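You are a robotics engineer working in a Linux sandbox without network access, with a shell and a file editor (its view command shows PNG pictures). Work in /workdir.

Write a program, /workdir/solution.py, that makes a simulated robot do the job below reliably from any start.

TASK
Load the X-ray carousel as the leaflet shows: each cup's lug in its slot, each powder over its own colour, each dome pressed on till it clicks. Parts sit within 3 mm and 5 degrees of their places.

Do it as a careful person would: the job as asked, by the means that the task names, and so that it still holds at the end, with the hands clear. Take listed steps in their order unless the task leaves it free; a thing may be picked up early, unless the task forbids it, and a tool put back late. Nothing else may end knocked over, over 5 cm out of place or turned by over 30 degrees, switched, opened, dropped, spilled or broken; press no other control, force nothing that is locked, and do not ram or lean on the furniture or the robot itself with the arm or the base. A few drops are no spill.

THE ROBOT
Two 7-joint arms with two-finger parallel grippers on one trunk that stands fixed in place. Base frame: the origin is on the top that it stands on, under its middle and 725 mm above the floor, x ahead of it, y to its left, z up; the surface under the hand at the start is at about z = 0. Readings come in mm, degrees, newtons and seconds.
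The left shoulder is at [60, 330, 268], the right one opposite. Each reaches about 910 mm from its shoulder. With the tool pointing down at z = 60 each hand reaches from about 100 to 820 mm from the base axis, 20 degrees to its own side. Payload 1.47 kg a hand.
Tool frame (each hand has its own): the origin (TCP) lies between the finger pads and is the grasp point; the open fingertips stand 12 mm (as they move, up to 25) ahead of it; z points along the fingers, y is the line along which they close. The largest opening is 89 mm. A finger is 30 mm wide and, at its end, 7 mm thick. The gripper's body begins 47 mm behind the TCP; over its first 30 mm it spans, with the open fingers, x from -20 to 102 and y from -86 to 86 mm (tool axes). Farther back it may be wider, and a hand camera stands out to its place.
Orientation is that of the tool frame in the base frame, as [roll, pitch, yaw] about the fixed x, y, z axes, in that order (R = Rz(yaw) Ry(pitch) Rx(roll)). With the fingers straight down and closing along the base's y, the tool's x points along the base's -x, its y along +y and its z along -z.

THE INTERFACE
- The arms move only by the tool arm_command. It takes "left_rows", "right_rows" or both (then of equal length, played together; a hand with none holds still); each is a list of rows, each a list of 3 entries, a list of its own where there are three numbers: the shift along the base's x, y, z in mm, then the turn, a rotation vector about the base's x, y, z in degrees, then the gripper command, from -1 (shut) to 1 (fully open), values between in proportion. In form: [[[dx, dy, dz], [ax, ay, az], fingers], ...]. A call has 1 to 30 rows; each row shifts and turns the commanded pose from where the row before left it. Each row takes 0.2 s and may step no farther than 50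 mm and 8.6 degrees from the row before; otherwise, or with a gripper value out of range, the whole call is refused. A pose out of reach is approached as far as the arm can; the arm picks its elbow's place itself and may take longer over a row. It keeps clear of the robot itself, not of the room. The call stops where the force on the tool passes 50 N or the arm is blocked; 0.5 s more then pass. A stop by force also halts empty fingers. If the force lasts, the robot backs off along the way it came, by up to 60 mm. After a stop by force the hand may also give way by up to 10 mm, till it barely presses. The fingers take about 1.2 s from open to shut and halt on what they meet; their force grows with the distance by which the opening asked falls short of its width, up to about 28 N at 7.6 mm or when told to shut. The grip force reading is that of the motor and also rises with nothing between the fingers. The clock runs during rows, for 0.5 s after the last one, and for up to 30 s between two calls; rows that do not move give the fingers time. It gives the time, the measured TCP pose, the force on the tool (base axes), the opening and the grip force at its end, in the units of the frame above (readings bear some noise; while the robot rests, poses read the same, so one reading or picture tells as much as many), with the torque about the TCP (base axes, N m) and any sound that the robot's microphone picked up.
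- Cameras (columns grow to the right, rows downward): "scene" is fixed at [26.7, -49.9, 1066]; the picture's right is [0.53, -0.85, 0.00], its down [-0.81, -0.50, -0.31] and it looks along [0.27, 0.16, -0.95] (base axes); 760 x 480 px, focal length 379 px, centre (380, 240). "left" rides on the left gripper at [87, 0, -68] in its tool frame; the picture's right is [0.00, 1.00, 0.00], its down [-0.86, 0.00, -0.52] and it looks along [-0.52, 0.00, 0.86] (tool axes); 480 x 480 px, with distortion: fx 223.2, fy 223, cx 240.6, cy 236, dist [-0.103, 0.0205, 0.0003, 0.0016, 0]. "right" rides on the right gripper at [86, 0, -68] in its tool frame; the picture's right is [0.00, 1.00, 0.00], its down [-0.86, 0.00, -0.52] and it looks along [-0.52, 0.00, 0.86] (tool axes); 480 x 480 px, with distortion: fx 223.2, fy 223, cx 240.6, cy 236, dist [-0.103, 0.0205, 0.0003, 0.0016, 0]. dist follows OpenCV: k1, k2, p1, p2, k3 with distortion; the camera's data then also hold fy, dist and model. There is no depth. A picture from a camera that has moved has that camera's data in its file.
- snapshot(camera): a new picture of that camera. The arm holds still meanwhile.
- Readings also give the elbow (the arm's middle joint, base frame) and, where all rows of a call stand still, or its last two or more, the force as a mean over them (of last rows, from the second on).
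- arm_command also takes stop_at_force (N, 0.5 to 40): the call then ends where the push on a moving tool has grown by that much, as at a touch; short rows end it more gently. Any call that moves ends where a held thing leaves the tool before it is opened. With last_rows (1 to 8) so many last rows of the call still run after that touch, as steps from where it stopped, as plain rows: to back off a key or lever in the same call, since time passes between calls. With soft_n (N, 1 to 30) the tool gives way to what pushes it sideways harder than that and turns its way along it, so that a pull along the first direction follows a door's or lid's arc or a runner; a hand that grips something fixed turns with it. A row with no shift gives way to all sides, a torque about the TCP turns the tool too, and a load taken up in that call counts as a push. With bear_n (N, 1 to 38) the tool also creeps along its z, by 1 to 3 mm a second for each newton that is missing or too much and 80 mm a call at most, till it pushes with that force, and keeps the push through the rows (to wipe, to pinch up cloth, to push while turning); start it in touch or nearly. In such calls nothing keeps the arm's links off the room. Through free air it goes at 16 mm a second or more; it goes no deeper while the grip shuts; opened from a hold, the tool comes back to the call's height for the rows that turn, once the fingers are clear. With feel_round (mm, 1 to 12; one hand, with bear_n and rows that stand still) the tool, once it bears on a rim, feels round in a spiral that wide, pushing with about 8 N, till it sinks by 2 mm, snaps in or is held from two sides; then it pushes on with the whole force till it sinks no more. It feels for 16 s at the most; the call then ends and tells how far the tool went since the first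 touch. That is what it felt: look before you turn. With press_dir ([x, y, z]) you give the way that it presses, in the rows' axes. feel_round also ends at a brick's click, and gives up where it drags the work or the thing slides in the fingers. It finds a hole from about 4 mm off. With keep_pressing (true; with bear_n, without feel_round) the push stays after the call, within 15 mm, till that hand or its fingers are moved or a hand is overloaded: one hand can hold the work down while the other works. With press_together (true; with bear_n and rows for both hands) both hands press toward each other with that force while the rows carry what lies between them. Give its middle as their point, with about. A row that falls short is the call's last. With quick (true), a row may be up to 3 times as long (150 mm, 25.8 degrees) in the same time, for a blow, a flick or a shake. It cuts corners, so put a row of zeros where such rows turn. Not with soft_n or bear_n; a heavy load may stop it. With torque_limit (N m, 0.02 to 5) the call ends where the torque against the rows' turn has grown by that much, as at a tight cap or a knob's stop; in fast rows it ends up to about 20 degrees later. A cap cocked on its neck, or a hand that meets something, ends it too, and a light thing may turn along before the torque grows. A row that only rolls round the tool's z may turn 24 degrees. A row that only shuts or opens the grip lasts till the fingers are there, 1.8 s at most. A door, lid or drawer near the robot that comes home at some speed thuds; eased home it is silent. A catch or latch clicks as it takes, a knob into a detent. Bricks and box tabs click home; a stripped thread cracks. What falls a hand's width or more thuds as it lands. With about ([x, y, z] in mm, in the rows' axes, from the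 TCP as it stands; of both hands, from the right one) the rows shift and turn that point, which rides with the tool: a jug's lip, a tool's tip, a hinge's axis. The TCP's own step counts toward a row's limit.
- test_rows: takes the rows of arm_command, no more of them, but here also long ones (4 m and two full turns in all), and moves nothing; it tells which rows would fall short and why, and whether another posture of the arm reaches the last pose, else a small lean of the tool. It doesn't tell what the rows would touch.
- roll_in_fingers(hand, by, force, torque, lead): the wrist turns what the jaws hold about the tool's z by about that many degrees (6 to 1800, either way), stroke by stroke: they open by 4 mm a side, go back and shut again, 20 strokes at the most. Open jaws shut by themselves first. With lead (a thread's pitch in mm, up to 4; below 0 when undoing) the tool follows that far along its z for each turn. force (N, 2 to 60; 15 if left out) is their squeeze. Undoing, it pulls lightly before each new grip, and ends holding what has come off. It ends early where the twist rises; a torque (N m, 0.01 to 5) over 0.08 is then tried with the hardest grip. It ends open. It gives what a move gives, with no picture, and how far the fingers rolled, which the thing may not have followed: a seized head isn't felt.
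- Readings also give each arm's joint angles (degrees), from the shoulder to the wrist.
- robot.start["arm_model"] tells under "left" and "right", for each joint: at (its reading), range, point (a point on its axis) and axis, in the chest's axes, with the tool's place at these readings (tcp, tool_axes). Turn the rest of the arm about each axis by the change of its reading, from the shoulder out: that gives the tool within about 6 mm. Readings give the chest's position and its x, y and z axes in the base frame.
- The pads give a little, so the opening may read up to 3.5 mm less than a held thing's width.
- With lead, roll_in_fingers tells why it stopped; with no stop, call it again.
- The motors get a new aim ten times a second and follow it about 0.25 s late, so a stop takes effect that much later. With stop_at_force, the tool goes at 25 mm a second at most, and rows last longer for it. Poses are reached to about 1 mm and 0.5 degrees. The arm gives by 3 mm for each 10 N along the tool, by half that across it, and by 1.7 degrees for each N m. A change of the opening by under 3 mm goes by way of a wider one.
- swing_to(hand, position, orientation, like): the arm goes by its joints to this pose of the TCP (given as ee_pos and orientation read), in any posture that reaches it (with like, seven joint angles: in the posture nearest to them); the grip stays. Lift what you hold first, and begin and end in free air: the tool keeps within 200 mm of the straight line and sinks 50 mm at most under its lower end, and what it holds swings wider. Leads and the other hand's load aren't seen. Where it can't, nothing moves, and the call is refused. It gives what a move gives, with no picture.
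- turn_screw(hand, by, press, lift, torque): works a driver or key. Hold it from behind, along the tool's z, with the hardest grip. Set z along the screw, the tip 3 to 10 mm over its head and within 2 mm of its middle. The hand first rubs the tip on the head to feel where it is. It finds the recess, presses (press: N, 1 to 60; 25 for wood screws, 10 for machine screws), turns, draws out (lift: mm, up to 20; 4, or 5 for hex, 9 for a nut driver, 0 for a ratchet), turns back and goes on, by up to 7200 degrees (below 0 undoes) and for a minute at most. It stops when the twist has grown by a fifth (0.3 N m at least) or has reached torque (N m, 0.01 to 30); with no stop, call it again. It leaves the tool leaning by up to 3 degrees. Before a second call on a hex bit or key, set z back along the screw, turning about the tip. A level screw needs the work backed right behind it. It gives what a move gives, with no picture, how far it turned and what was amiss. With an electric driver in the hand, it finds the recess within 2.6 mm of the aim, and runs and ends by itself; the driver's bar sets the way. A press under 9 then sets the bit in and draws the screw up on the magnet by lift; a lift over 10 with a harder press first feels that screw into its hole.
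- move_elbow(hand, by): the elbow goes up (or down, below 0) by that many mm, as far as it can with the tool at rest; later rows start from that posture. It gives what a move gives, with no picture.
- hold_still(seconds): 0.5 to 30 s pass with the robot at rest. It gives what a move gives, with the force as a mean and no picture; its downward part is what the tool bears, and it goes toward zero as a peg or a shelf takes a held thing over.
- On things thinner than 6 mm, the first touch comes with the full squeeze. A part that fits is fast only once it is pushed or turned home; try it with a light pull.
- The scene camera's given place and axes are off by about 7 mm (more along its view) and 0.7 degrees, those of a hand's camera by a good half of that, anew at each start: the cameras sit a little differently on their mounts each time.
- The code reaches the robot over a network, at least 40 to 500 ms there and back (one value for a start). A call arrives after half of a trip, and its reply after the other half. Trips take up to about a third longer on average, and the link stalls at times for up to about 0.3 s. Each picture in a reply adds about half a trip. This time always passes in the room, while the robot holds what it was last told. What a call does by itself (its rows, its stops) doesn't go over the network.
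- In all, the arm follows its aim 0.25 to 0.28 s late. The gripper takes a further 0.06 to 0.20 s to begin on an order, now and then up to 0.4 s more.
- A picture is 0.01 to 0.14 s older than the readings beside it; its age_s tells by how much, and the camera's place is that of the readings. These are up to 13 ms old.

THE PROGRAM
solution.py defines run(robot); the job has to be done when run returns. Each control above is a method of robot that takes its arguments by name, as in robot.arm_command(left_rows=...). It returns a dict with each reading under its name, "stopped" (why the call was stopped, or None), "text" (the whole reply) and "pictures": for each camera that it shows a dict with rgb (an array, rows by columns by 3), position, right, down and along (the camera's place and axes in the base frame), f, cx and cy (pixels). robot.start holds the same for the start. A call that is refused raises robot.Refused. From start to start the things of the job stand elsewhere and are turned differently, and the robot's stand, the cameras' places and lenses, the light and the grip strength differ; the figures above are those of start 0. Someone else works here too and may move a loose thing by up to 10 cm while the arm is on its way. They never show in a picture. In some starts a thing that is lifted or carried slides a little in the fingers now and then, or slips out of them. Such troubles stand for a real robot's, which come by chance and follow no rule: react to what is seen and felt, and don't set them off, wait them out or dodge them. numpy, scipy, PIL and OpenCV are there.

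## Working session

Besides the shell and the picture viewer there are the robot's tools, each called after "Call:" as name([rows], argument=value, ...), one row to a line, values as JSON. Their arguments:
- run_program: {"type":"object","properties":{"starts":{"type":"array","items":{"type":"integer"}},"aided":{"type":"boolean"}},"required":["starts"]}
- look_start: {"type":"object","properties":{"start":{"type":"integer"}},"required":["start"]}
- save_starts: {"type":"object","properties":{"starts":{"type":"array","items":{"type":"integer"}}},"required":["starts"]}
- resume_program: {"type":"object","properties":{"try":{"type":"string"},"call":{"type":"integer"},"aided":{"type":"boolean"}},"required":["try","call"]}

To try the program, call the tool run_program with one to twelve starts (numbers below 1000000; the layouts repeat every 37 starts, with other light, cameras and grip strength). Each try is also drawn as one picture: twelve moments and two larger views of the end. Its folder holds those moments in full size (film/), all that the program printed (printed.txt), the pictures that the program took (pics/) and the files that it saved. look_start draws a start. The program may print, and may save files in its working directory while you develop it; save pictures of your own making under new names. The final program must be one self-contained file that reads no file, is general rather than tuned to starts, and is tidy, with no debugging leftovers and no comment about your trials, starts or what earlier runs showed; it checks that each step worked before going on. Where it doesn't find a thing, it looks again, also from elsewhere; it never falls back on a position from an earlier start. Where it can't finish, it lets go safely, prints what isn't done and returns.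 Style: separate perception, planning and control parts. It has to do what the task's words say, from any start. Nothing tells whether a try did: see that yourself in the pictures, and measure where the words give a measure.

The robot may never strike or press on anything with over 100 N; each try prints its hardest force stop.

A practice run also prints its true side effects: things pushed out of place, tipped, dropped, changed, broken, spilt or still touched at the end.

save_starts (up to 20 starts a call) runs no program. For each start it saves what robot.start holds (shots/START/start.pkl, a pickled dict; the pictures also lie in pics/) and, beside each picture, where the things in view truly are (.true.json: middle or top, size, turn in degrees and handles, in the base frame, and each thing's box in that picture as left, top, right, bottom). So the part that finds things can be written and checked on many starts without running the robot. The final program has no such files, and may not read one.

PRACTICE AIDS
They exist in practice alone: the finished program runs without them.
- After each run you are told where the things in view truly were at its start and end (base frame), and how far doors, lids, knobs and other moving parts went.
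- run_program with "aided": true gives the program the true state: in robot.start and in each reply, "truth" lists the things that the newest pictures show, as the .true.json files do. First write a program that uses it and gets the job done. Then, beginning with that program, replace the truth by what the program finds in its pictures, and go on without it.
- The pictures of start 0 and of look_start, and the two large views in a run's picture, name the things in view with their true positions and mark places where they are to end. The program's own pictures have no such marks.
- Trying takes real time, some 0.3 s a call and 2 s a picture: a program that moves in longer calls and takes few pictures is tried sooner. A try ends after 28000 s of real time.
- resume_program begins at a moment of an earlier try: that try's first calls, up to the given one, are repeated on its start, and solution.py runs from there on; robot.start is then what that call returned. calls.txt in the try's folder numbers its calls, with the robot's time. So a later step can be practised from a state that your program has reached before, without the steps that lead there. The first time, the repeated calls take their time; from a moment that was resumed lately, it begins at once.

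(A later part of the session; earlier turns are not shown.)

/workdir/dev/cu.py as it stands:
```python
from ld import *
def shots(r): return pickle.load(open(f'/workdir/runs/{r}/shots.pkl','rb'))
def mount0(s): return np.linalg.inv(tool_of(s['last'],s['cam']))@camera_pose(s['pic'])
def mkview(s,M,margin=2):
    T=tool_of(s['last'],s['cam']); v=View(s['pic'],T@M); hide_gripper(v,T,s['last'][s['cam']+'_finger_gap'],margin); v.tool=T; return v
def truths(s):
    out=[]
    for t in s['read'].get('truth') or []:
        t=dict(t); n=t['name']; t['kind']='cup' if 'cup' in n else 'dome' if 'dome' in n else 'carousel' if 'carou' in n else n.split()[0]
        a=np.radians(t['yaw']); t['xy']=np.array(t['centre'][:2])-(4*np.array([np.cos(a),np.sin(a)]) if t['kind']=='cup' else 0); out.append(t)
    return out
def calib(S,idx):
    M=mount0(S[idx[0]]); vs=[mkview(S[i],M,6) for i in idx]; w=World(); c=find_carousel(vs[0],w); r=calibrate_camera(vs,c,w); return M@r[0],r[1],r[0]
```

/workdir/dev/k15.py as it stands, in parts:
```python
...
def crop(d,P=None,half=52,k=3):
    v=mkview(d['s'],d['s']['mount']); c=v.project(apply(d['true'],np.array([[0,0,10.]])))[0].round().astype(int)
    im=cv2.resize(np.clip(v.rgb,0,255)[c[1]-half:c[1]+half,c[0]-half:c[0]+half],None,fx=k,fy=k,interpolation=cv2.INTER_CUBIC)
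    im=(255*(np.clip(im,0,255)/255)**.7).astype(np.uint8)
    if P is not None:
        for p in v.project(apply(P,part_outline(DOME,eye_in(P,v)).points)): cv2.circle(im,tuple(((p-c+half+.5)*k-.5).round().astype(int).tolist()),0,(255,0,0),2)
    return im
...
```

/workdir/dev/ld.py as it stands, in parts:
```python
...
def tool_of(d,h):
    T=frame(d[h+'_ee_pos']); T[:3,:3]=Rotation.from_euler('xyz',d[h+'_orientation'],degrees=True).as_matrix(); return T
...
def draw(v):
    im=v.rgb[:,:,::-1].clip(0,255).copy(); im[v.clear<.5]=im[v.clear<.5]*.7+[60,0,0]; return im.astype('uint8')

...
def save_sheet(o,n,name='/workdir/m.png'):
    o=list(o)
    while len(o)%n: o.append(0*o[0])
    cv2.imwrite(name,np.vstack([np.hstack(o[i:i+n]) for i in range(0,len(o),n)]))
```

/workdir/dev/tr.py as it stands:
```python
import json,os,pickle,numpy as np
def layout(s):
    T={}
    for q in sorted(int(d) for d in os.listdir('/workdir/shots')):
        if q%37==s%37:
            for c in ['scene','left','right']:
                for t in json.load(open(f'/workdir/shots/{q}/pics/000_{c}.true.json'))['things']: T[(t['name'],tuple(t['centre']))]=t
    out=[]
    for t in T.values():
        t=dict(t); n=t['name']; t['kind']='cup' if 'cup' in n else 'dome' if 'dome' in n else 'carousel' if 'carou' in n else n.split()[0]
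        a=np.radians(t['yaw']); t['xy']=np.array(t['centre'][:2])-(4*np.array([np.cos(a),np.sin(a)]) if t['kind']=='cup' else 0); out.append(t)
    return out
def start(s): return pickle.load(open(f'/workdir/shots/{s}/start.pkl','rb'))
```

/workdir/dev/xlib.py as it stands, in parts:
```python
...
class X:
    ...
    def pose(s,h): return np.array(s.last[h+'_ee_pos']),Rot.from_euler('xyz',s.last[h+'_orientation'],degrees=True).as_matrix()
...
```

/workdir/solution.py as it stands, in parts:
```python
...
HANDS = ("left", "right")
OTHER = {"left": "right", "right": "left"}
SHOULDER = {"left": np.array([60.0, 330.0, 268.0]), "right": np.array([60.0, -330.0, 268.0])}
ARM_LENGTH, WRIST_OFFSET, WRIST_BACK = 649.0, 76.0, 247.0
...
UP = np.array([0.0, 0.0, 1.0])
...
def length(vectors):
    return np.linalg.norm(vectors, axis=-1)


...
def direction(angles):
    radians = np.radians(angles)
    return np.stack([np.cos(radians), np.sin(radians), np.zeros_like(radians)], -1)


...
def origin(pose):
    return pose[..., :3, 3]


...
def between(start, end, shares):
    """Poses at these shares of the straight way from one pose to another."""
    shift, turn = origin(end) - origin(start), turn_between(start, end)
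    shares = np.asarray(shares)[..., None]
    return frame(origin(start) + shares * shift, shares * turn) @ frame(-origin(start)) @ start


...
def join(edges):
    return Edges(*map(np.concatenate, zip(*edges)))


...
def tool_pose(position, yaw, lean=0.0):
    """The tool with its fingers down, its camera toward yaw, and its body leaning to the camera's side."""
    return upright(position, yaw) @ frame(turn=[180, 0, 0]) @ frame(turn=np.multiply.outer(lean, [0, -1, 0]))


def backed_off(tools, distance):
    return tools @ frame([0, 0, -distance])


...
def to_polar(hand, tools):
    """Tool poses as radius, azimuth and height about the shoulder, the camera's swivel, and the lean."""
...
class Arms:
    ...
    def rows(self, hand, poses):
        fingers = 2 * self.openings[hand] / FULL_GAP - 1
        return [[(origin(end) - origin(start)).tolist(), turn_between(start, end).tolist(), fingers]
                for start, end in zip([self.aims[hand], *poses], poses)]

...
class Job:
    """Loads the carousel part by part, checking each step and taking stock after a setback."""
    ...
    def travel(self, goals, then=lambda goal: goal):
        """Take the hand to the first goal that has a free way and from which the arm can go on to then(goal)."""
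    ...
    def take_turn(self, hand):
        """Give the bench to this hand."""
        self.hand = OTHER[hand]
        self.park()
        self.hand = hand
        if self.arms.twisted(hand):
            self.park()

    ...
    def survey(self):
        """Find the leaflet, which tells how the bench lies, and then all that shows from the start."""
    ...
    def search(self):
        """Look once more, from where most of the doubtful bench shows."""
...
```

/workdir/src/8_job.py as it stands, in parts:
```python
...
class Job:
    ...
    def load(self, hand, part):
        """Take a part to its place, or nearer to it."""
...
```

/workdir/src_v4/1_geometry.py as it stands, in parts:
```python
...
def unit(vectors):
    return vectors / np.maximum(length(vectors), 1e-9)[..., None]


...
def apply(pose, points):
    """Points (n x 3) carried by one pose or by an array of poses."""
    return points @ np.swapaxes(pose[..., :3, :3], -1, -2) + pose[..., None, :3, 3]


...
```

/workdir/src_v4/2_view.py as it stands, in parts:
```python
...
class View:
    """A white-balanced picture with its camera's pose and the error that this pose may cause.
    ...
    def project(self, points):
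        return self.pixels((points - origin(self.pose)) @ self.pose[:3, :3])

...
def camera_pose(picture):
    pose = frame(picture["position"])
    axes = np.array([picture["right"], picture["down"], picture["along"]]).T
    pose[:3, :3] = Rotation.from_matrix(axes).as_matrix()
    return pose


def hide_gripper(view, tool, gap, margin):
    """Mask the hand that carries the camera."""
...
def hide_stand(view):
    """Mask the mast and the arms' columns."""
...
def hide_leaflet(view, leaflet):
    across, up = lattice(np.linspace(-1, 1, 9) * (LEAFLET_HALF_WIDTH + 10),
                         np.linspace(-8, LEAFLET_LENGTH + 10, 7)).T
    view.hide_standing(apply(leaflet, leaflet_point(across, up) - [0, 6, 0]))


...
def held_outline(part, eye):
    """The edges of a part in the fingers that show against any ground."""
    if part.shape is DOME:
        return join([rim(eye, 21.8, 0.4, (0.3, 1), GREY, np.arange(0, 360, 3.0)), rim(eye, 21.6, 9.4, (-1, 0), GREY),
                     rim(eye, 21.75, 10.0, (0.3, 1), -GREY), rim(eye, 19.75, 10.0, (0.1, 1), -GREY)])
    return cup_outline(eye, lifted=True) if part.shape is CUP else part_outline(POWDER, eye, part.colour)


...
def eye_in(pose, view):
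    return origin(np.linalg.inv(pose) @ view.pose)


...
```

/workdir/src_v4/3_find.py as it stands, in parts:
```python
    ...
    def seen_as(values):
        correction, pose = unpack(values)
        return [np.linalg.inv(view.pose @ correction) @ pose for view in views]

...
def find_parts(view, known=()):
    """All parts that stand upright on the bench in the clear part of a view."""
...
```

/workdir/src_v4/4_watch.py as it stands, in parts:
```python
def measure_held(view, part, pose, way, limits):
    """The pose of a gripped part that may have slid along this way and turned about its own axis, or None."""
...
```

```bash
cd /workdir && L=runs/022_start211/log.txt; sed -n '241,317p' $L | cut -c1-200 | grep -v "^   #.*arm_c r n[1-5] " ; cd dev; python3 p1.py 26 27; grep -h "TEST" ../runs/0{17,19,20,22}_*/log.txt | sed 's/.*(row [0-9]*: //; s/;.*//' | sort | uniq -c
```

```text
  reach_for -> red cost 78 [226.2  50.3   0. ] yaw 119.3 tilt 0.0 tool [414.7  66.3  34.8  63.  -18. ] | TRUE sample cup err [ 0.2 -0.2  0. ] yaw 120.0 tilt 0
   #204 t383.4 arm_c r n9 {'stop_at_force': 6} [225.8  49.5  35. ] [-179.9  -18.   129.2] F [0.2 0.2 0.5] gap 57.8 J [  65   10   -2  144   43   25 -105]   
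   #206 snap 42 right
  pick -> [-10.28, 0.0, 33.56] pitch 18.0 spin 11.4
   #209 t391.3 arm_c r n12  [ 193.2 -241.6   82.7] [-179.9  -18.1  157.3] F [ 0.2 -0.3 -1.3] gap 43.2 J [  35  -45  -22  177   -3   60 -134]   HELD d[-1.7  0.5  3.2] yaw 1 tilt 2
   #210 t392.6 move_ r n0  [ 193.3 -241.6   82.9] [-179.9  -18.1  157.3] F [ 0.5  0.7 -1.1] gap 43.2 J [  28  -44  -12  177    4   60 -140]   HELD d[-1.7  0.4  3.5] yaw 1 tilt 2
   #211 snap 43 right
  check_grip -> True [-11.06, 0.0, 35.95] pitch 18.0 spin 12.4| TRUE sample cup err [-0.7 -0.2  2.3] yaw 147.0 tilt 2
insert red (0,) carousel [ 238.5 -268.9    0. ] yaw 146.3 tilt 0.0
   #212 t396.0 arm_c r n15 {'stop_at_force': 3} [ 195.2 -239.3   54.8] [179.7 -18.1 157.9] F [-1.  -0.4  0.3] gap 43.2 J [  30  -36  -14  178    5   50 -142] STOP stopped in row 10 (right hand): the f
  touch_down -> off [0.2 0.3 5.2]
   #214 t399.4 arm_c r n11 {'stop_at_force': 3} [ 194.3 -239.6   57. ] [-179.8  -18.1  159.6] F [0.5 0.8 0.5] gap 43.2 J [  30  -36  -14  178    5   51 -143] STOP stopped in row 6 (right hand): the fo
  touch_down -> off [0.1 0.  7.4]
   #216 t403.0 arm_c r n11 {'stop_at_force': 3} [ 196.2 -239.9   55.4] [-179.7  -18.1  156.6] F [-0.5  0.4  0.3] gap 43.2 J [  30  -35  -14  178    5   50 -141] STOP stopped in row 6 (right hand): the
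  touch_down -> off [ 0.4 -0.3  5.8]
   #218 t406.5 arm_c r n11 {'stop_at_force': 3} [ 195.  -240.4   56.3] [179.8 -18.2 160.2] F [0.4 0.9 0.2] gap 43.2 J [  30  -36  -14  178    4   51 -144] STOP stopped in row 6 (right hand): the force
  touch_down -> off [-0.  -0.   6.7]
   #220 t410.1 arm_c r n11 {'stop_at_force': 3} [ 195.1 -239.4   54.3] [180.  -17.9 156.1] F [-0.4 -0.4  0.8] gap 43.2 J [  30  -36  -14  179    5   50 -141] STOP stopped in row 7 (right hand): the fo
  touch_down -> off [ 0.1 -0.5  4.7]
  insert -> False
   #224 snap 44 right
  check_grip -> True [-11.06, 0.0, 35.95] pitch 18.0 spin 12.8| TRUE sample cup err [-0.3 -0.3  1.6] yaw 147.0 tilt 1
insert red (1,) carousel [ 238.6 -268.8    0. ] yaw 146.2 tilt 0.0
   #225 t417.3 arm_c r n16 {'stop_at_force': 3} [ 195.  -238.7   55.1] [-179.7  -17.8  158.2] F [ 0.8 -0.9 -0.2] gap 43.2 J [  31  -36  -14  178    4   50 -141] STOP stopped in row 11 (right hand): th
  touch_down -> off [-0.1  0.7  5.5]
   #227 t421.0 arm_c r n11 {'stop_at_force': 3} [ 194.3 -239.7   55.7] [-179.8  -18.4  160.3] F [ 0.6 -0.8  0. ] gap 43.2 J [  31  -35  -15  178    4   51 -143] STOP stopped in row 7 (right hand): the
  touch_down -> off [ 0.3 -0.3  6.1]
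   #229 t424.4 arm_c r n11 {'stop_at_force': 3} [ 195.1 -238.6   55.4] [179.8 -17.7 156.6] F [-0.1  0.4 -1.2] gap 43.2 J [  30  -37  -14  179    5   50 -140] STOP stopped in row 5 (right hand): the fo
  touch_down -> off [-1.1  0.8  5.8]
   #231 t428.2 arm_c r n11 {'stop_at_force': 3} [ 196.4 -240.5   54.5] [-179.7  -18.1  161.1] F [0.5 0.6 0.1] gap 43.2 J [  32  -34  -15  178    4   50 -144] STOP stopped in row 7 (right hand): the fo
  touch_down -> off [1.3 0.  4.9]
   #233 t431.6 arm_c r n11 {'stop_at_force': 3} [ 194.8 -238.7   54.8] [179.9 -18.  155.8] F [ 0.  -1.   0.7] gap 43.2 J [  30  -36  -15  179    5   50 -140] STOP stopped in row 6 (right hand): the fo
  touch_down -> off [-0.3 -0.4  5.2]
  insert -> False
   #237 snap 45 right
  check_grip -> True [-11.06, 0.0, 35.95] pitch 18.0 spin 13.2| TRUE sample cup err [ 0.4 -0.1  2.4] yaw 147.0 tilt 5
insert red (2,) carousel [ 238.6 -268.9    0. ] yaw 146.3 tilt 0.0
   #238 t439.2 arm_c r n16 {'stop_at_force': 3} [ 195.6 -239.9   53.1] [-179.9  -17.9  158.4] F [ 1.3 -0.3 -1.1] gap 43.2 J [  31  -35  -15  178    4   49 -142] STOP stopped in row 13 (right hand): th
  touch_down -> off [ 0.5 -0.3  3.5]
   #240 t442.8 arm_c r n11 {'stop_at_force': 3} [ 193.6 -239.2   55.3] [-179.9  -17.9  161.8] F [ 0.7  0.9 -0.3] gap 43.2 J [  32  -36  -15  178    3   50 -143] STOP stopped in row 6 (right hand): the
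  touch_down -> off [-0.   0.5  5.7]
   #242 t446.2 arm_c r n11 {'stop_at_force': 3} [ 195.8 -239.1   54.4] [-179.9  -18.2  156. ] F [ 0.1 -0.3  0.3] gap 43.2 J [  31  -36  -15  178    4   50 -140] STOP stopped in row 6 (right hand): the
  touch_down -> off [-0.8  0.5  4.8]
   #244 t449.6 arm_c r n11 {'stop_at_force': 3} [ 195.2 -241.    55.6] [-179.8  -17.9  162.8] F [ 0.8  0.6 -0.3] gap 43.2 J [  32  -35  -15  178    2   51 -144] STOP stopped in row 5 (right hand): the
  touch_down -> off [0.  0.1 6. ]
   #246 t453.7 arm_c r n11 {'stop_at_force': 3} [ 195.4 -239.5   53.8] [-179.8  -17.9  154.6] F [ 0.3 -1.5  0.5] gap 43.2 J [  30  -36  -15  179    4   49 -139] STOP stopped in row 8 (right hand): the
  touch_down -> off [ 0.3 -1.3  4.2]
  insert -> True
leave right
   #250 snap 46 right
search 
   #252 t471.8 arm_c r n7  [ 280.1 -215.   161.3] [-179.8    0.   136.6] F [-0.1 -0.5  0.5] gap 54.2 J [  26  -43    1  164    1   59 -110]   
   #253 snap 47 right
   #254 snap 48 scene
  search -> d[297,-76]e2s9 c[473,88]e18s4L yp[84,-562]e15s7 rp[60,-706]e15s7 d[277,-442]e1s8 bp[192,-505]e5s7 d[155,-39]e2s9 gp[345,-486]e6s8 d[256,-565]e11s7 c[204,-465]e6s3 d[347,417]e42s2
     41 the arm would meet the other arm
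      7 the arm would meet the robot's bodyTraceback (most recent call last):
  File "/workdir/dev/p1.py", line 20, in <module>
    park[h]=plan_parking(w,arms,h)[0]; o+=f" {to_polar(h,park[h])[1]:.0f}"+go(h,park[h])
            ~~~~~~~~~~~~^^^^^^^^^^
  File "/workdir/dev/sol_built.py", line 1404, in plan_parking
    tools, rows = free_poses(world, arms, hand, lattice(
                  ~~~~~~~~~~^^^^^^^^^^^^^^^^^^^^^^^^^^^^
        [260, 320], outward * np.arange(-60, 61, 10), [300, 360], np.arange(-120, 121, 30), [0]))
        ^^^^^^^^^^^^^^^^^^^^^^^^^^^^^^^^^^^^^^^^^^^^^^^^^^^^^^^^^^^^^^^^^^^^^^^^^^^^^^^^^^^^^^^^^
  File "/workdir/dev/sol_built.py", line 1397, in free_poses
    free = Space(world, arms, hand, hand_spheres(arms[hand].gap)).clearance(tools, CLUTTER_TOP) > 2 * PATH_MARGIN
           ~~~~~~~~~~~~~~~~~~~~~~~~~~~~~~~~~~~~~~~~~~~~~~~~~~~~~~~~~~~~~~~~^^^^^^^^^^^^^^^^^^^^
  File "/workdir/dev/sol_built.py", line 1169, in clearance
    return self.slack(tools, floor).min(-1)
           ~~~~~~~~~~^^^^^^^^^^^^^^
  File "/workdir/dev/sol_built.py", line 1164, in slack
    np.stack([solid_distance(sheet) - self.leaflet_error, solid_distance(plate) - 4, *walls,
              ~~~~~~~~~~~~~~~~~~~~~~^~~~~~~~~~~~~~~~~~~~
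ValueError: operands could not be broadcast together with shapes (468,26) (4,4) 
```

```bash
cd /workdir && cat > dev/probe.py <<'EOF'


import re
def run(robot):
    job = Job(robot); job.survey(); arms = job.arms
    for hand in HANDS:
        job.take_turn(hand)
        s = np.sign(SHOULDER[hand][1]); o = SHOULDER[OTHER[hand]] * [1, 1, 0]
        job.travel([tool_pose(np.array([280., 0, 150]), -s * 60)])
        print(hand, 'other', to_polar(OTHER[hand], arms[OTHER[hand]].tool).round(), arms[OTHER[hand]].joints)
        for z in (45, 110):
          for lean in (0, 12, 24):
            out = []
            for az in (-20, 0, 20, 45, 70, 90):
                poses = [tool_pose(o + r * direction(s * az) + z * UP, -s * 100, -lean) for r in np.arange(330, 99, -10.0)]
                lead = list(between(arms.aims[hand], poses[0], [0.33, 0.66]))
                t = robot.test_rows(**{f"{hand}_rows": arms.rows(hand, lead + poses)})["text"]
                m = re.search(r'\(row (\d+): ([^;]*)', t)
                if m:
                    i = max(int(m[1]) - 3, 0); w = origin(backed_off(poses[i], WRIST_BACK)) - o
                    out.append(f"{az}: r{330 - 10 * i} w{length(w[:2]):.0f} {m[2][-9:]}")
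                else: out.append(f"{az}: ok")
            print(z, lean, ' | '.join(out))
EOF
cat src/[1-8]_*.py dev/probe.py > solution.py
```

```text
(no output)
```

Call:
run_program(starts=[211], aided=true)

```text
start 211: the program ran to its end; ended at 53 s after 82 calls; force stops 0; side effects: none; picture: runs/023_start211/film.png
truly, at the start (base frame, mm): sample carousel middle [239.0, -269.0, 19.0], turned 101.0 degrees; sample cup middle [227.0, -77.0, 11.0], turned -74.0 degrees; blue powder sample middle [191.0, -506.0, 7.0], turned 156.0 degrees; sample cup middle [470.0, 96.0, 11.0], turned 87.0 degrees; red powder sample middle [59.0, -712.0, 7.0], turned 68.0 degrees; sample cup middle [101.0, 167.0, 11.0], turned 155.0 degrees; green powder sample middle [346.0, -487.0, 7.0], turned 70.0 degrees; sample cup middle [80.0, -138.0, 11.0], turned -94.0 degrees; yellow powder sample middle [74.0, -582.0, 7.0], turned 147.0 degrees; sample dome middle [156.0, -40.0, 12.0], turned 79.0 degrees; sample dome middle [298.0, -76.0, 12.0], turned -8.0 degrees; sample dome middle [255.0, -565.0, 12.0], turned -157.0 degrees; sample dome middle [275.0, -444.0, 12.0], turned -10.0 degrees; leaflet middle [485.0, -295.0, 133.0], turned -89.0 degrees; box of nitrile gloves middle [600.0, 180.0, 33.0], turned -86.0 degrees
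truly, at the end (base frame, mm): sample carousel middle [239.0, -269.0, 19.0], turned 101.0 degrees; sample cup middle [227.0, -77.0, 11.0], turned -74.0 degrees; blue powder sample middle [191.0, -506.0, 7.0], turned 156.0 degrees; sample cup middle [470.0, 96.0, 11.0], turned 87.0 degrees; red powder sample middle [59.0, -712.0, 7.0], turned 68.0 degrees; sample cup middle [101.0, 167.0, 11.0], turned 155.0 degrees; green powder sample middle [346.0, -487.0, 7.0], turned 70.0 degrees; sample cup middle [80.0, -138.0, 11.0], turned -94.0 degrees; yellow powder sample middle [74.0, -582.0, 7.0], turned 147.0 degrees; sample dome middle [156.0, -40.0, 12.0], turned 79.0 degrees; sample dome middle [298.0, -76.0, 12.0], turned -8.0 degrees; sample dome middle [255.0, -565.0, 12.0], turned -157.0 degrees; sample dome middle [275.0, -444.0, 12.0], turned -10.0 degrees; leaflet middle [485.0, -295.0, 133.0], turned -89.0 degrees; box of nitrile gloves middle [600.0, 180.0, 33.0], turned -86.0 degrees
left other [ 321.  -60.  301. -120.   -0.] [-74.2 -31.8  11.  133.5   5.9  77.9 114. ]
45 0 -20: r330 w330 stretched | 0: r330 w330 stretched | 20: r170 w170 other arm | 45: r170 w170 other arm | 70: r170 w170 other arm | 90: r330 w330 ot's body
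45 12 -20: r330 w325 stretched | 0: r160 w176 other arm | 20: r140 w172 other arm | 45: r130 w175 other arm | 70: r140 w191 ot's body | 90: r330 w381 ot's body
45 24 -20: r330 w328 stretched | 0: r140 w186 ot's body | 20: r130 w200 ot's body | 45: r120 w210 ot's body | 70: r120 w220 ot's body | 90: r330 w429 ot's body
110 0 -20: r330 w330 stretched | 0: r330 w330 stretched | 20: r180 w180 other arm | 45: r180 w180 other arm | 70: r180 w180 other arm | 90: r330 w330 ot's body
110 12 -20: r330 w325 stretched | 0: r170 w186 other arm | 20: r150 w181 other arm | 45: r170 w214 other arm | 70: r140 w191 other arm | 90: r330 w381 ot's body
110 24 -20: r330 w328 stretched | 0: r160 w203 other arm | 20: r150 w218 other arm | 45: r170 w259 other arm | 70: r130 w230 other arm | 90: r330 w429 ot's body
right other [260.  -0. 301. -60.   0.] [ 21.6 -46.  -14.7 141.1 -10.6  84.  -47.5]
45 0 -20: r330 w330 other arm | 0: r330 w330 other arm | 20: r230 w230 other arm | 45: r140 w140 ot's body | 70: r160 w160 ot's body | 90: r330 w330 ot's body
45 12 -20: r330 w325 other arm | 0: r250 w264 other arm | 20: r130 w162 ot's body | 45: r130 w175 ot's body | 70: r140 w191 ot's body | 90: r330 w381 ot's body
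45 24 -20: r330 w328 other arm | 0: r140 w186 ot's body | 20: r130 w200 ot's body | 45: r120 w210 ot's body | 70: r120 w220 ot's body | 90: r330 w429 ot's body
110 0 -20: r330 w330 other arm | 0: r330 w330 other arm | 20: r330 w330 other arm | 45: r140 w140 other arm | 70: r170 w170 other arm | 90: r330 w330 ot's body
110 12 -20: r330 w325 other arm | 0: r330 w343 other arm | 20: r110 w143 ot's body | 45: r130 w175 other arm | 70: r140 w191 other arm | 90: r330 w381 ot's body
110 24 -20: r330 w328 other arm | 0: r320 w352 other arm | 20: r120 w191 ot's body | 45: r110 w201 other arm | 70: r140 w240 other arm | 90: r330 w429 ot's body
```

```bash
cd /workdir && L=runs/022_start211/log.txt; sed -n '250,314p' $L | sed 's/STOP stopped in row \([0-9]*\).*HELD/STOP\1 HELD/; s/J \[[^]]*\]//' | cut -c1-200; cat dev/sv.py; cat dev/ld.py
```

```text
   #211 snap 43 right
  check_grip -> True [-11.06, 0.0, 35.95] pitch 18.0 spin 12.4| TRUE sample cup err [-0.7 -0.2  2.3] yaw 147.0 tilt 2
insert red (0,) carousel [ 238.5 -268.9    0. ] yaw 146.3 tilt 0.0
   #212 t396.0 arm_c r n15 {'stop_at_force': 3} [ 195.2 -239.3   54.8] [179.7 -18.1 157.9] F [-1.  -0.4  0.3] gap 43.2  STOP10 HELD d[-1.1 -0.   0.9] yaw 1 tilt 2
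  touch_down -> off [0.2 0.3 5.2]
   #213 t397.4 arm_c r n3  [ 194.7 -239.7   59.5] [-179.6  -17.7  159.2] F [ 0.1 -0.2 -0.5] gap 43.2    HELD d[-0.6 -0.3  0.7] yaw 1 tilt 2
   #214 t399.4 arm_c r n11 {'stop_at_force': 3} [ 194.3 -239.6   57. ] [-179.8  -18.1  159.6] F [0.5 0.8 0.5] gap 43.2  STOP6 HELD d[-1.3 -0.4  1.1] yaw 1 tilt 1
  touch_down -> off [0.1 0.  7.4]
   #215 t400.9 arm_c r n3  [ 195.5 -239.5   57.6] [-179.7  -18.1  157.1] F [0.4 0.  0.4] gap 43.2    HELD d[-0.6  0.3  0.8] yaw 1 tilt 1
   #216 t403.0 arm_c r n11 {'stop_at_force': 3} [ 196.2 -239.9   55.4] [-179.7  -18.1  156.6] F [-0.5  0.4  0.3] gap 43.2  STOP6 HELD d[-1.1 -0.2  0.5] yaw 1 tilt 1
  touch_down -> off [ 0.4 -0.3  5.8]
   #217 t404.4 arm_c r n3  [ 194.9 -240.8   58.9] [179.9 -18.  160.2] F [-0.2  0.3 -0.7] gap 43.2    HELD d[-0.6 -0.5  1.2] yaw 2 tilt 1
   #218 t406.5 arm_c r n11 {'stop_at_force': 3} [ 195.  -240.4   56.3] [179.8 -18.2 160.2] F [0.4 0.9 0.2] gap 43.2  STOP6 HELD d[-0.2  0.   0.7] yaw 1 tilt 1
  touch_down -> off [-0.  -0.   6.7]
   #219 t407.9 arm_c r n3  [ 195.1 -239.6   57.9] [-179.9  -17.4  156.1] F [ 0.6  0.1 -1. ] gap 43.2    HELD d[-0.4  0.4  0.1] yaw 1 tilt 0
   #220 t410.1 arm_c r n11 {'stop_at_force': 3} [ 195.1 -239.4   54.3] [180.  -17.9 156.1] F [-0.4 -0.4  0.8] gap 43.2  STOP7 HELD d[-0.8  0.1  0.5] yaw 1 tilt 1
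  touch_down -> off [ 0.1 -0.5  4.7]
  insert -> False
   #221 t411.9 arm_c r n4  [ 204.4 -242.6   85.3] [-179.7  -17.8  156. ] F [-0.9 -0.2 -1. ] gap 43.2    HELD d[-0.4  0.3  0.6] yaw 1 tilt 1
   #223 t413.7 arm_c r n3  [ 195.5 -238.5   85.2] [-179.7  -17.8  157.7] F [-0.8  0.  -1.1] gap 43.2    HELD d[-0.4  0.3  0.5] yaw 1 tilt 1
   #224 snap 44 right
  check_grip -> True [-11.06, 0.0, 35.95] pitch 18.0 spin 12.8| TRUE sample cup err [-0.3 -0.3  1.6] yaw 147.0 tilt 1
insert red (1,) carousel [ 238.6 -268.8    0. ] yaw 146.2 tilt 0.0
   #225 t417.3 arm_c r n16 {'stop_at_force': 3} [ 195.  -238.7   55.1] [-179.7  -17.8  158.2] F [ 0.8 -0.9 -0.2] gap 43.2  STOP11 HELD d[-0.2 -0.6  0.4] yaw 2 tilt 1
  touch_down -> off [-0.1  0.7  5.5]
   #226 t418.8 arm_c r n3  [ 193.4 -240.2   58.1] [-179.8  -18.3  160.3] F [-0.6 -0.2 -0.7] gap 43.2    HELD d[-0.8  0.2  0.3] yaw 2 tilt 1
   #227 t421.0 arm_c r n11 {'stop_at_force': 3} [ 194.3 -239.7   55.7] [-179.8  -18.4  160.3] F [ 0.6 -0.8  0. ] gap 43.2  STOP7 HELD d[-0.1 -0.6  0.1] yaw 2 tilt 3
  touch_down -> off [ 0.3 -0.3  6.1]
   #228 t422.5 arm_c r n3  [ 196.2 -239.3   57.9] [179.8 -17.7 156.6] F [-0.4  0.  -0.3] gap 43.2    HELD d[ 0.3 -0.5  0.4] yaw 2 tilt 3
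   #229 t424.4 arm_c r n11 {'stop_at_force': 3} [ 195.1 -238.6   55.4] [179.8 -17.7 156.6] F [-0.1  0.4 -1.2] gap 43.2  STOP5 HELD d[-0.7  0.2  0.6] yaw 2 tilt 3
  touch_down -> off [-1.1  0.8  5.8]
   #230 t425.9 arm_c r n3  [ 195.8 -240.4   59.2] [-179.6  -18.1  161.1] F [ 0.1 -0.2 -1.4] gap 43.2    HELD d[-0.7 -0.5  0.4] yaw 1 tilt 3
   #231 t428.2 arm_c r n11 {'stop_at_force': 3} [ 196.4 -240.5   54.5] [-179.7  -18.1  161.1] F [0.5 0.6 0.1] gap 43.2  STOP7 HELD d[ 0.1 -0.7 -0.1] yaw 1 tilt 5
  touch_down -> off [1.3 0.  4.9]
   #232 t429.6 arm_c r n3  [ 194.4 -238.7   58.4] [179.9 -18.  155.8] F [-0.9  0.  -1.9] gap 43.2    HELD d[-0.2  0.2 -0.3] yaw 1 tilt 5
   #233 t431.6 arm_c r n11 {'stop_at_force': 3} [ 194.8 -238.7   54.8] [179.9 -18.  155.8] F [ 0.  -1.   0.7] gap 43.2  STOP6 HELD d[0.  0.  0.2] yaw 1 tilt 5
  touch_down -> off [-0.3 -0.4  5.2]
  insert -> False
   #234 t433.3 arm_c r n4  [ 203.6 -242.9   85.7] [-179.9  -17.9  155.2] F [-0.3  0.5 -0.3] gap 43.2    HELD d[0.  0.3 0.1] yaw 1 tilt 4
   #236 t435.2 arm_c r n3  [ 195.3 -239.4   86. ] [-179.9  -17.9  158.4] F [ 0.2  0.3 -1.1] gap 43.2    HELD d[ 0.3 -0.1  0.5] yaw 1 tilt 5
   #237 snap 45 right
  check_grip -> True [-11.06, 0.0, 35.95] pitch 18.0 spin 13.2| TRUE sample cup err [ 0.4 -0.1  2.4] yaw 147.0 tilt 5
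insert red (2,) carousel [ 238.6 -268.9    0. ] yaw 146.3 tilt 0.0
   #238 t439.2 arm_c r n16 {'stop_at_force': 3} [ 195.6 -239.9   53.1] [-179.9  -17.9  158.4] F [ 1.3 -0.3 -1.1] gap 43.2  STOP13 HELD d[-0.5 -0.4  0.3] yaw 1 tilt 4
  touch_down -> off [ 0.5 -0.3  3.5]
   #239 t440.7 arm_c r n3  [ 193.3 -240.3   59. ] [-179.9  -17.9  161.8] F [0.2 0.1 0.2] gap 43.2    HELD d[0.2 0.  0.5] yaw 2 tilt 4
   #240 t442.8 arm_c r n11 {'stop_at_force': 3} [ 193.6 -239.2   55.3] [-179.9  -17.9  161.8] F [ 0.7  0.9 -0.3] gap 43.2  STOP6 HELD d[-0.5  0.2  0.5] yaw 2 tilt 5
  touch_down -> off [-0.   0.5  5.7]
   #241 t444.2 arm_c r n3  [ 196.2 -239.6   58.9] [-179.9  -18.2  156. ] F [-0.1 -0.9 -1. ] gap 43.2    HELD d[ 0.2 -0.1  0.4] yaw 2 tilt 5
   #242 t446.2 arm_c r n11 {'stop_at_force': 3} [ 195.8 -239.1   54.4] [-179.9  -18.2  156. ] F [ 0.1 -0.3  0.3] gap 43.2  STOP6 HELD d[-0.2 -0.4 -0.3] yaw 2 tilt 5
  touch_down -> off [-0.8  0.5  4.8]
   #243 t447.8 arm_c r n4  [ 195.  -241.2   59.2] [-179.8  -17.9  162.8] F [-0.3  0.5 -0.7] gap 43.2    HELD d[ 0.2  0.2 -0.4] yaw 2 tilt 5
   #244 t449.6 arm_c r n11 {'stop_at_force': 3} [ 195.2 -241.    55.6] [-179.8  -17.9  162.8] F [ 0.8  0.6 -0.3] gap 43.2  STOP5 HELD d[ 0.2 -0.1  0. ] yaw 2 tilt 5
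  touch_down -> off [0.  0.1 6. ]
   #245 t451.3 arm_c r n4  [ 195.7 -239.    59.3] [-179.8  -17.9  154.6] F [ 1.7 -0.2 -0.9] gap 43.2    HELD d[-0.1 -0.5 -0.4] yaw 2 tilt 5
   #246 t453.7 arm_c r n11 {'stop_at_force': 3} [ 195.4 -239.5   53.8] [-179.8  -17.9  154.6] F [ 0.3 -1.5  0.5] gap 43.2  STOP8 HELD d[ 0.5 -0.4  0.4] yaw 2 tilt 6
  touch_down -> off [ 0.3 -1.3  4.2]
   #247 t463.8 arm_c r n3 {'bear_n': 8, 'feel_round': 3} [ 192.4 -236.6   49.2] [-179.5  -17.1  155.6] F [-0.2 -0.9 -0.2] gap 43.2  STOP3 HELD d[ 0.2  0.3 -0.4] yaw 2 tilt 0
  insert -> True
leave right
   #248 t465.4 arm_c r n2  [ 192.3 -236.6   49.1] [-179.5  -17.1  155.7] F [-0.2  0.3  0.3] gap 54.2    HELD d[ 0.2  0.4 -0.6] yaw 2 tilt 0
   #249 t467.3 arm_c r n5  [ 208.4 -243.7  106.4] [179.9 -17.2 155.9] F [-0.8  0.2  0.1] gap 54.2    
   #250 snap 46 right
search 
   #252 t471.8 arm_c r n7  [ 280.1 -215.   161.3] [-179.8    0.   136.6] F [-0.1 -0.5  0.5] gap 54.2    
from cu import *
def fullview(s):
    v=mkview(s,s['mount'],2 if s['cal'] else 6) if s['cam']!='scene' else View(s['pic'],camera_pose(s['pic']),25)
    hide_stand(v)
    for h in HANDS:
        if h!=s['cam']: hide_arm(v,h,np.array(s['last'][h+'_elbow']),tool_of(s['last'],h))
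    hide_leaflet(v,s['leaflet']); return v
if __name__=='__main__':
    Sx=shots(sys.argv[1]); save_sheet([cv2.resize(draw(fullview(Sx[int(i)])),(480,480)) for i in sys.argv[2:]],min(3,len(sys.argv)-2))
import glob,sys,types,time,pickle
from tr import *
def _load():
    src=''.join(open(f).read() for f in sorted(glob.glob('/workdir/src/[1-8]_*.py')))
    open('/workdir/dev/sol_built.py','w').write(src)
_load()
from sol_built import *
import sol_built as S
np.set_printoptions(suppress=True,precision=2,linewidth=200)
def tool_of(d,h):
    T=frame(d[h+'_ee_pos']); T[:3,:3]=Rotation.from_euler('xyz',d[h+'_orientation'],degrees=True).as_matrix(); return T
def start_views(d):
    out={}
    for c,p in d['pictures'].items():
        v=View(p,camera_pose(p)); hide_stand(v)
        for h in HANDS:
            if h==c: hide_gripper(v,tool_of(d,h),d[h+'_finger_gap'],5)
            else: hide_arm(v,h,np.array(d[h+'_elbow']),tool_of(d,h))
        out[c]=v
    return out
def true_leaflet(L):
    l=[t for t in L if t['kind']=='leaflet'][0]; return upright([*l['xy'],0],l['yaw'])@frame([0,-96,0])
def true_carousel(L):
    l=[t for t in L if t['kind']=='carousel'][0]; return upright([*l['xy'],0],l['yaw']+45)
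def draw(v):
    im=v.rgb[:,:,::-1].clip(0,255).copy(); im[v.clear<.5]=im[v.clear<.5]*.7+[60,0,0]; return im.astype('uint8')

def crop(v,px,half,size,items=(),text=''):
    k=size/(2*half); M=np.array([[k,0,size/2-k*px[0]],[0,k,size/2-k*px[1]]])
    im=cv2.warpAffine(v.rgb[:,:,::-1].copy(),M,(size,size),flags=cv2.INTER_CUBIC); im=(255*(im.clip(0,255)/255)**.75).astype('uint8')
    for pts,col in items:
        for p in v.project(pts)@M[:,:2].T+M[:,2]: cv2.circle(im,(int(p[0]*16),int(p[1]*16)),12,col,-1,cv2.LINE_AA,4)
    cv2.putText(im,text,(2,11),0,.4,(0,255,255),1); return im
def save_sheet(o,n,name='/workdir/m.png'):
    o=list(o)
    while len(o)%n: o.append(0*o[0])
    cv2.imwrite(name,np.vstack([np.hstack(o[i:i+n]) for i in range(0,len(o),n)]))
```

```bash
cd /workdir && ls runs/021_start210/pics/*.png | sed 's/.*\///; s/.png//' | tr '\n' ' '; cat runs/021_start210/pics/$(ls runs/021_start210/pics | grep json | sed -n 30p); cat > dev/x2.py <<'EOF'
import cv2,glob,sys,numpy as np
fs=sorted(glob.glob(f'/workdir/runs/{sys.argv[1]}/pics/*.png'))[int(sys.argv[2]):int(sys.argv[3])]
o=[]
for f in fs:
    im=cv2.resize(cv2.imread(f),(200,200),interpolation=cv2.INTER_AREA); cv2.putText(im,f.split('/')[-1][:-4],(2,12),0,.45,(0,0,255),1); o.append(im)
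while len(o)%8: o.append(0*o[0])
cv2.imwrite('/workdir/m.png',np.vstack([np.hstack(o[i:i+8]) for i in range(0,len(o),8)]))
EOF
python3 dev/x2.py 021_start210 22 62
```

```text
000_left 000_right 000_scene 010_left 014_left 018_left 023_left 030_left 035_left 040_left 045_left 053_left 057_left 062_left 066_left 074_left 079_left 084_left 090_left 098_left 104_left 109_left 112_left 119_left 124_left 128_left 132_left 135_left 142_left 146_left 150_left 156_left 162_left 166_left 170_left 180_left 184_left 192_left 196_left 200_left 207_right 210_right 215_right 218_right 224_right 229_right 232_right 233_scene 236_right 242_right 247_right 250_right 251_scene 257_left 264_left 268_left 272_left 273_scene 276_left 282_left 286_left 291_left 295_left 301_left 306_left 310_left 313_left 319_left 324_left 328_left 331_left 338_left 342_left 346_left 349_left 355_left 360_left 364_left {"position": [539.7, 122.3, 173.0], "right": [-0.499, -0.8665, 0.0024], "down": [-0.7401, 0.4276, 0.519], "along": [-0.4509, 0.2572, -0.8547], "f": 223.2, "cx": 240.6, "cy": 236.0, "fy": 223.0, "dist": [-0.103, 0.0205, 0.0003, 0.0016, 0], "model": "radial", "age_s": 0.03}
```

View /workdir/m.png

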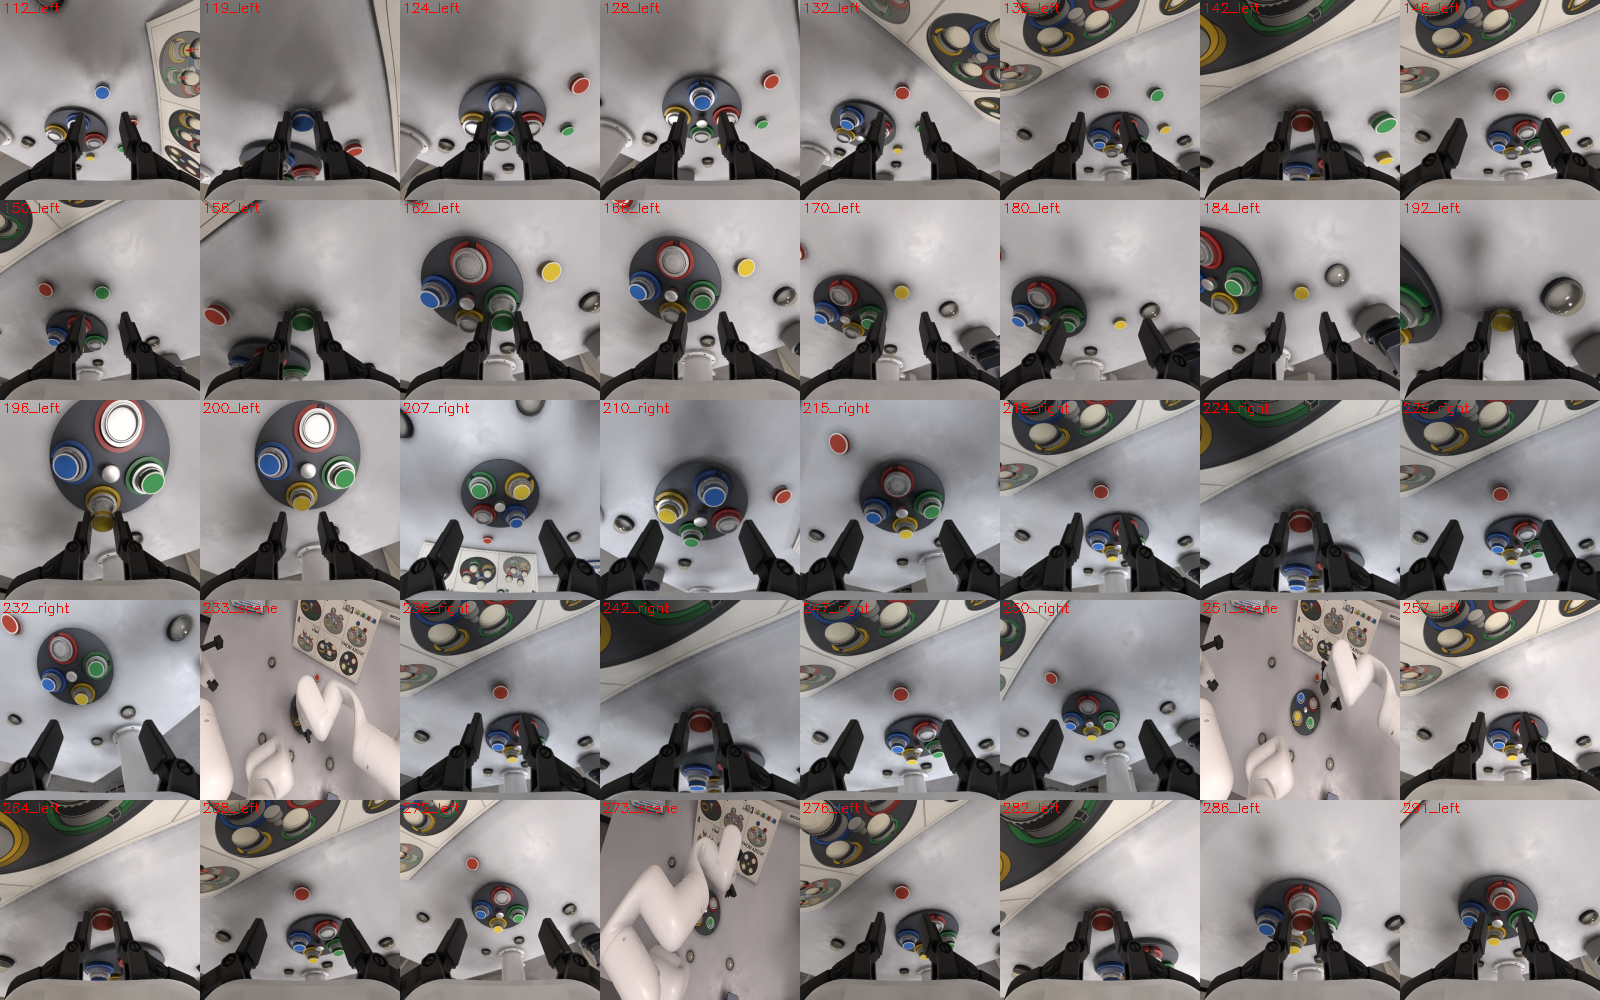

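```bash
cd /workdir/dev && cat cu.py | head -40; cat > r1.py <<'EOF'
from cu import *
import json
from PIL import Image
def loadpic(run,name):
    p=json.load(open(f'/workdir/runs/{run}/pics/{name}.json')); p['rgb']=np.array(Image.open(f'/workdir/runs/{run}/pics/{name}.png').convert('RGB')); return p
def cases():
    Sx=shots('022_start210'); d=None
    s=[s for s in Sx if s['cam']=='left' and s['cal']][0]
    nom=np.linalg.inv(tool_of(s['last'],'left'))@camera_pose(s['pic']); mount=s['mount']
    for hov,n in (('135','142'),('257','264'),('276','282')):
        p=loadpic('021_start210',hov+'_left'); tool=camera_pose(p)@np.linalg.inv(nom); v=View(p,tool@mount); hide_gripper(v,tool,44,2)
        part=[q for q in find_parts(v) if q.colour=='red'][0]
        p=loadpic('021_start210',n+'_left'); tool=camera_pose(p)@np.linalg.inv(nom); v=View(p,tool@mount); hide_gripper(v,tool,29.5,2)
        grip=np.linalg.inv(tool)@part.pose; grip[1,3]=0
        yield v,part,tool,grip
if __name__=='__main__':
  o=[]
  for v,part,tool,grip in cases():
    fo=S.fit_outline; rec=[]
    def f(views,outline,seen_as,*a): r=fo(views,outline,seen_as,*a); rec.append((r,v.pose@seen_as(0*r.values)[0],v.pose@seen_as(r.values)[0])); return r
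    S.fit_outline=f
    P=measure_held(v,part,tool@grip,unit(tool[:3,0]*[1,1,0]),(-12,12)); S.fit_outline=fo
    r,P0,P1=rec[0]; print(origin(grip),origin(np.linalg.inv(tool)@P0),origin(np.linalg.inv(tool)@P1),r)
    E=held_outline(part,eye_in(tool@grip,v)); c=v.project(origin(tool@grip)+[0,0,8])
    o+=[crop(v,c,45,360),crop(v,c,45,360,[(apply(tool@grip,E.points),(0,255,0))]),crop(v,c,45,360,[(apply(P1,E.points),(255,255,0))])]
  save_sheet(o,3)
EOF
python3 r1.py
```

```text
from ld import *
def shots(r): return pickle.load(open(f'/workdir/runs/{r}/shots.pkl','rb'))
def mount0(s): return np.linalg.inv(tool_of(s['last'],s['cam']))@camera_pose(s['pic'])
def mkview(s,M,margin=2):
    T=tool_of(s['last'],s['cam']); v=View(s['pic'],T@M); hide_gripper(v,T,s['last'][s['cam']+'_finger_gap'],margin); v.tool=T; return v
def truths(s):
    out=[]
    for t in s['read'].get('truth') or []:
        t=dict(t); n=t['name']; t['kind']='cup' if 'cup' in n else 'dome' if 'dome' in n else 'carousel' if 'carou' in n else n.split()[0]
        a=np.radians(t['yaw']); t['xy']=np.array(t['centre'][:2])-(4*np.array([np.cos(a),np.sin(a)]) if t['kind']=='cup' else 0); out.append(t)
    return out
def calib(S,idx):
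    M=mount0(S[idx[0]]); vs=[mkview(S[i],M,6) for i in idx]; w=World(); c=find_carousel(vs[0],w); r=calibrate_camera(vs,c,w); return M@r[0],r[1],r[0]
[ 0.69  0.   30.41] [ 0.19 -0.   30.42] [-0.03 -0.   30.42] Fit(values=array([-0.22, -0.  ]), share=np.float64(0.9636363636363636), count=np.int64(53))
[ 0.95  0.   31.99] [ 0.45 -0.   31.99] [ 0.36 -0.   31.99] Fit(values=array([-0.08, -0.  ]), share=np.float64(1.0), count=np.int64(55))
[ 0.62  0.   31.49] [ 0.12  0.   31.48] [ 0.16  0.   31.48] Fit(values=array([ 0.04, -0.  ]), share=np.float64(1.0), count=np.int64(55))
```

View /workdir/m.png

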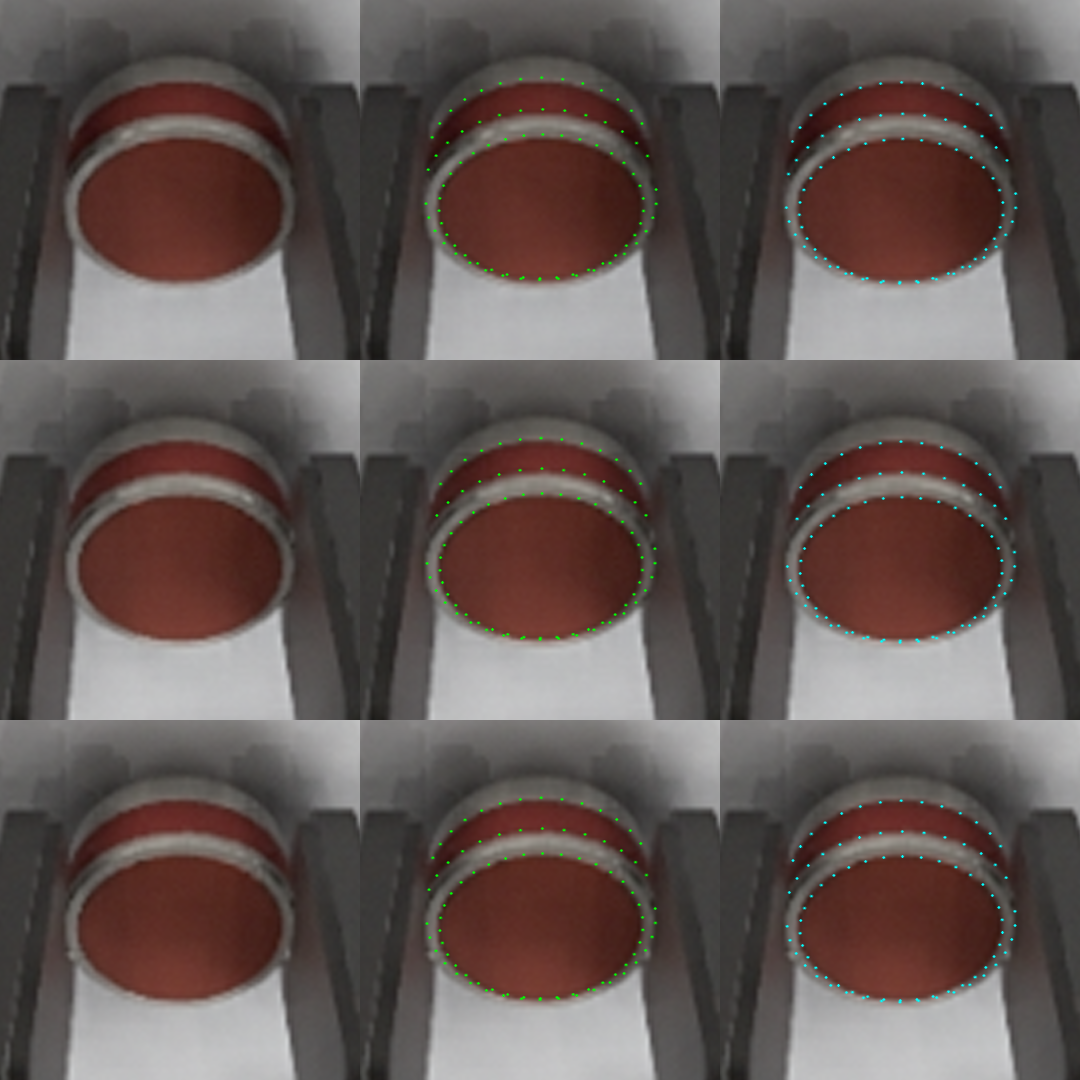

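```bash
cd /workdir/dev && cat > r2.py <<'EOF'
from r1 import *
L=shots('022_start210')[5]['leaflet']; o=[]
for v,part,tool,grip in cases():
    hide_stand(v); t=time.time(); hide_leaflet(v,L); print(time.time()-t, measure_held(v,part,tool@grip,unit(tool[:3,0]*[1,1,0]),(-12,12)) is not None); o.append(draw(v))
save_sheet(o,3)
EOF
python3 r2.py
```

```text
0.0003151893615722656 False
0.0003268718719482422 False
0.00031876564025878906 True
```

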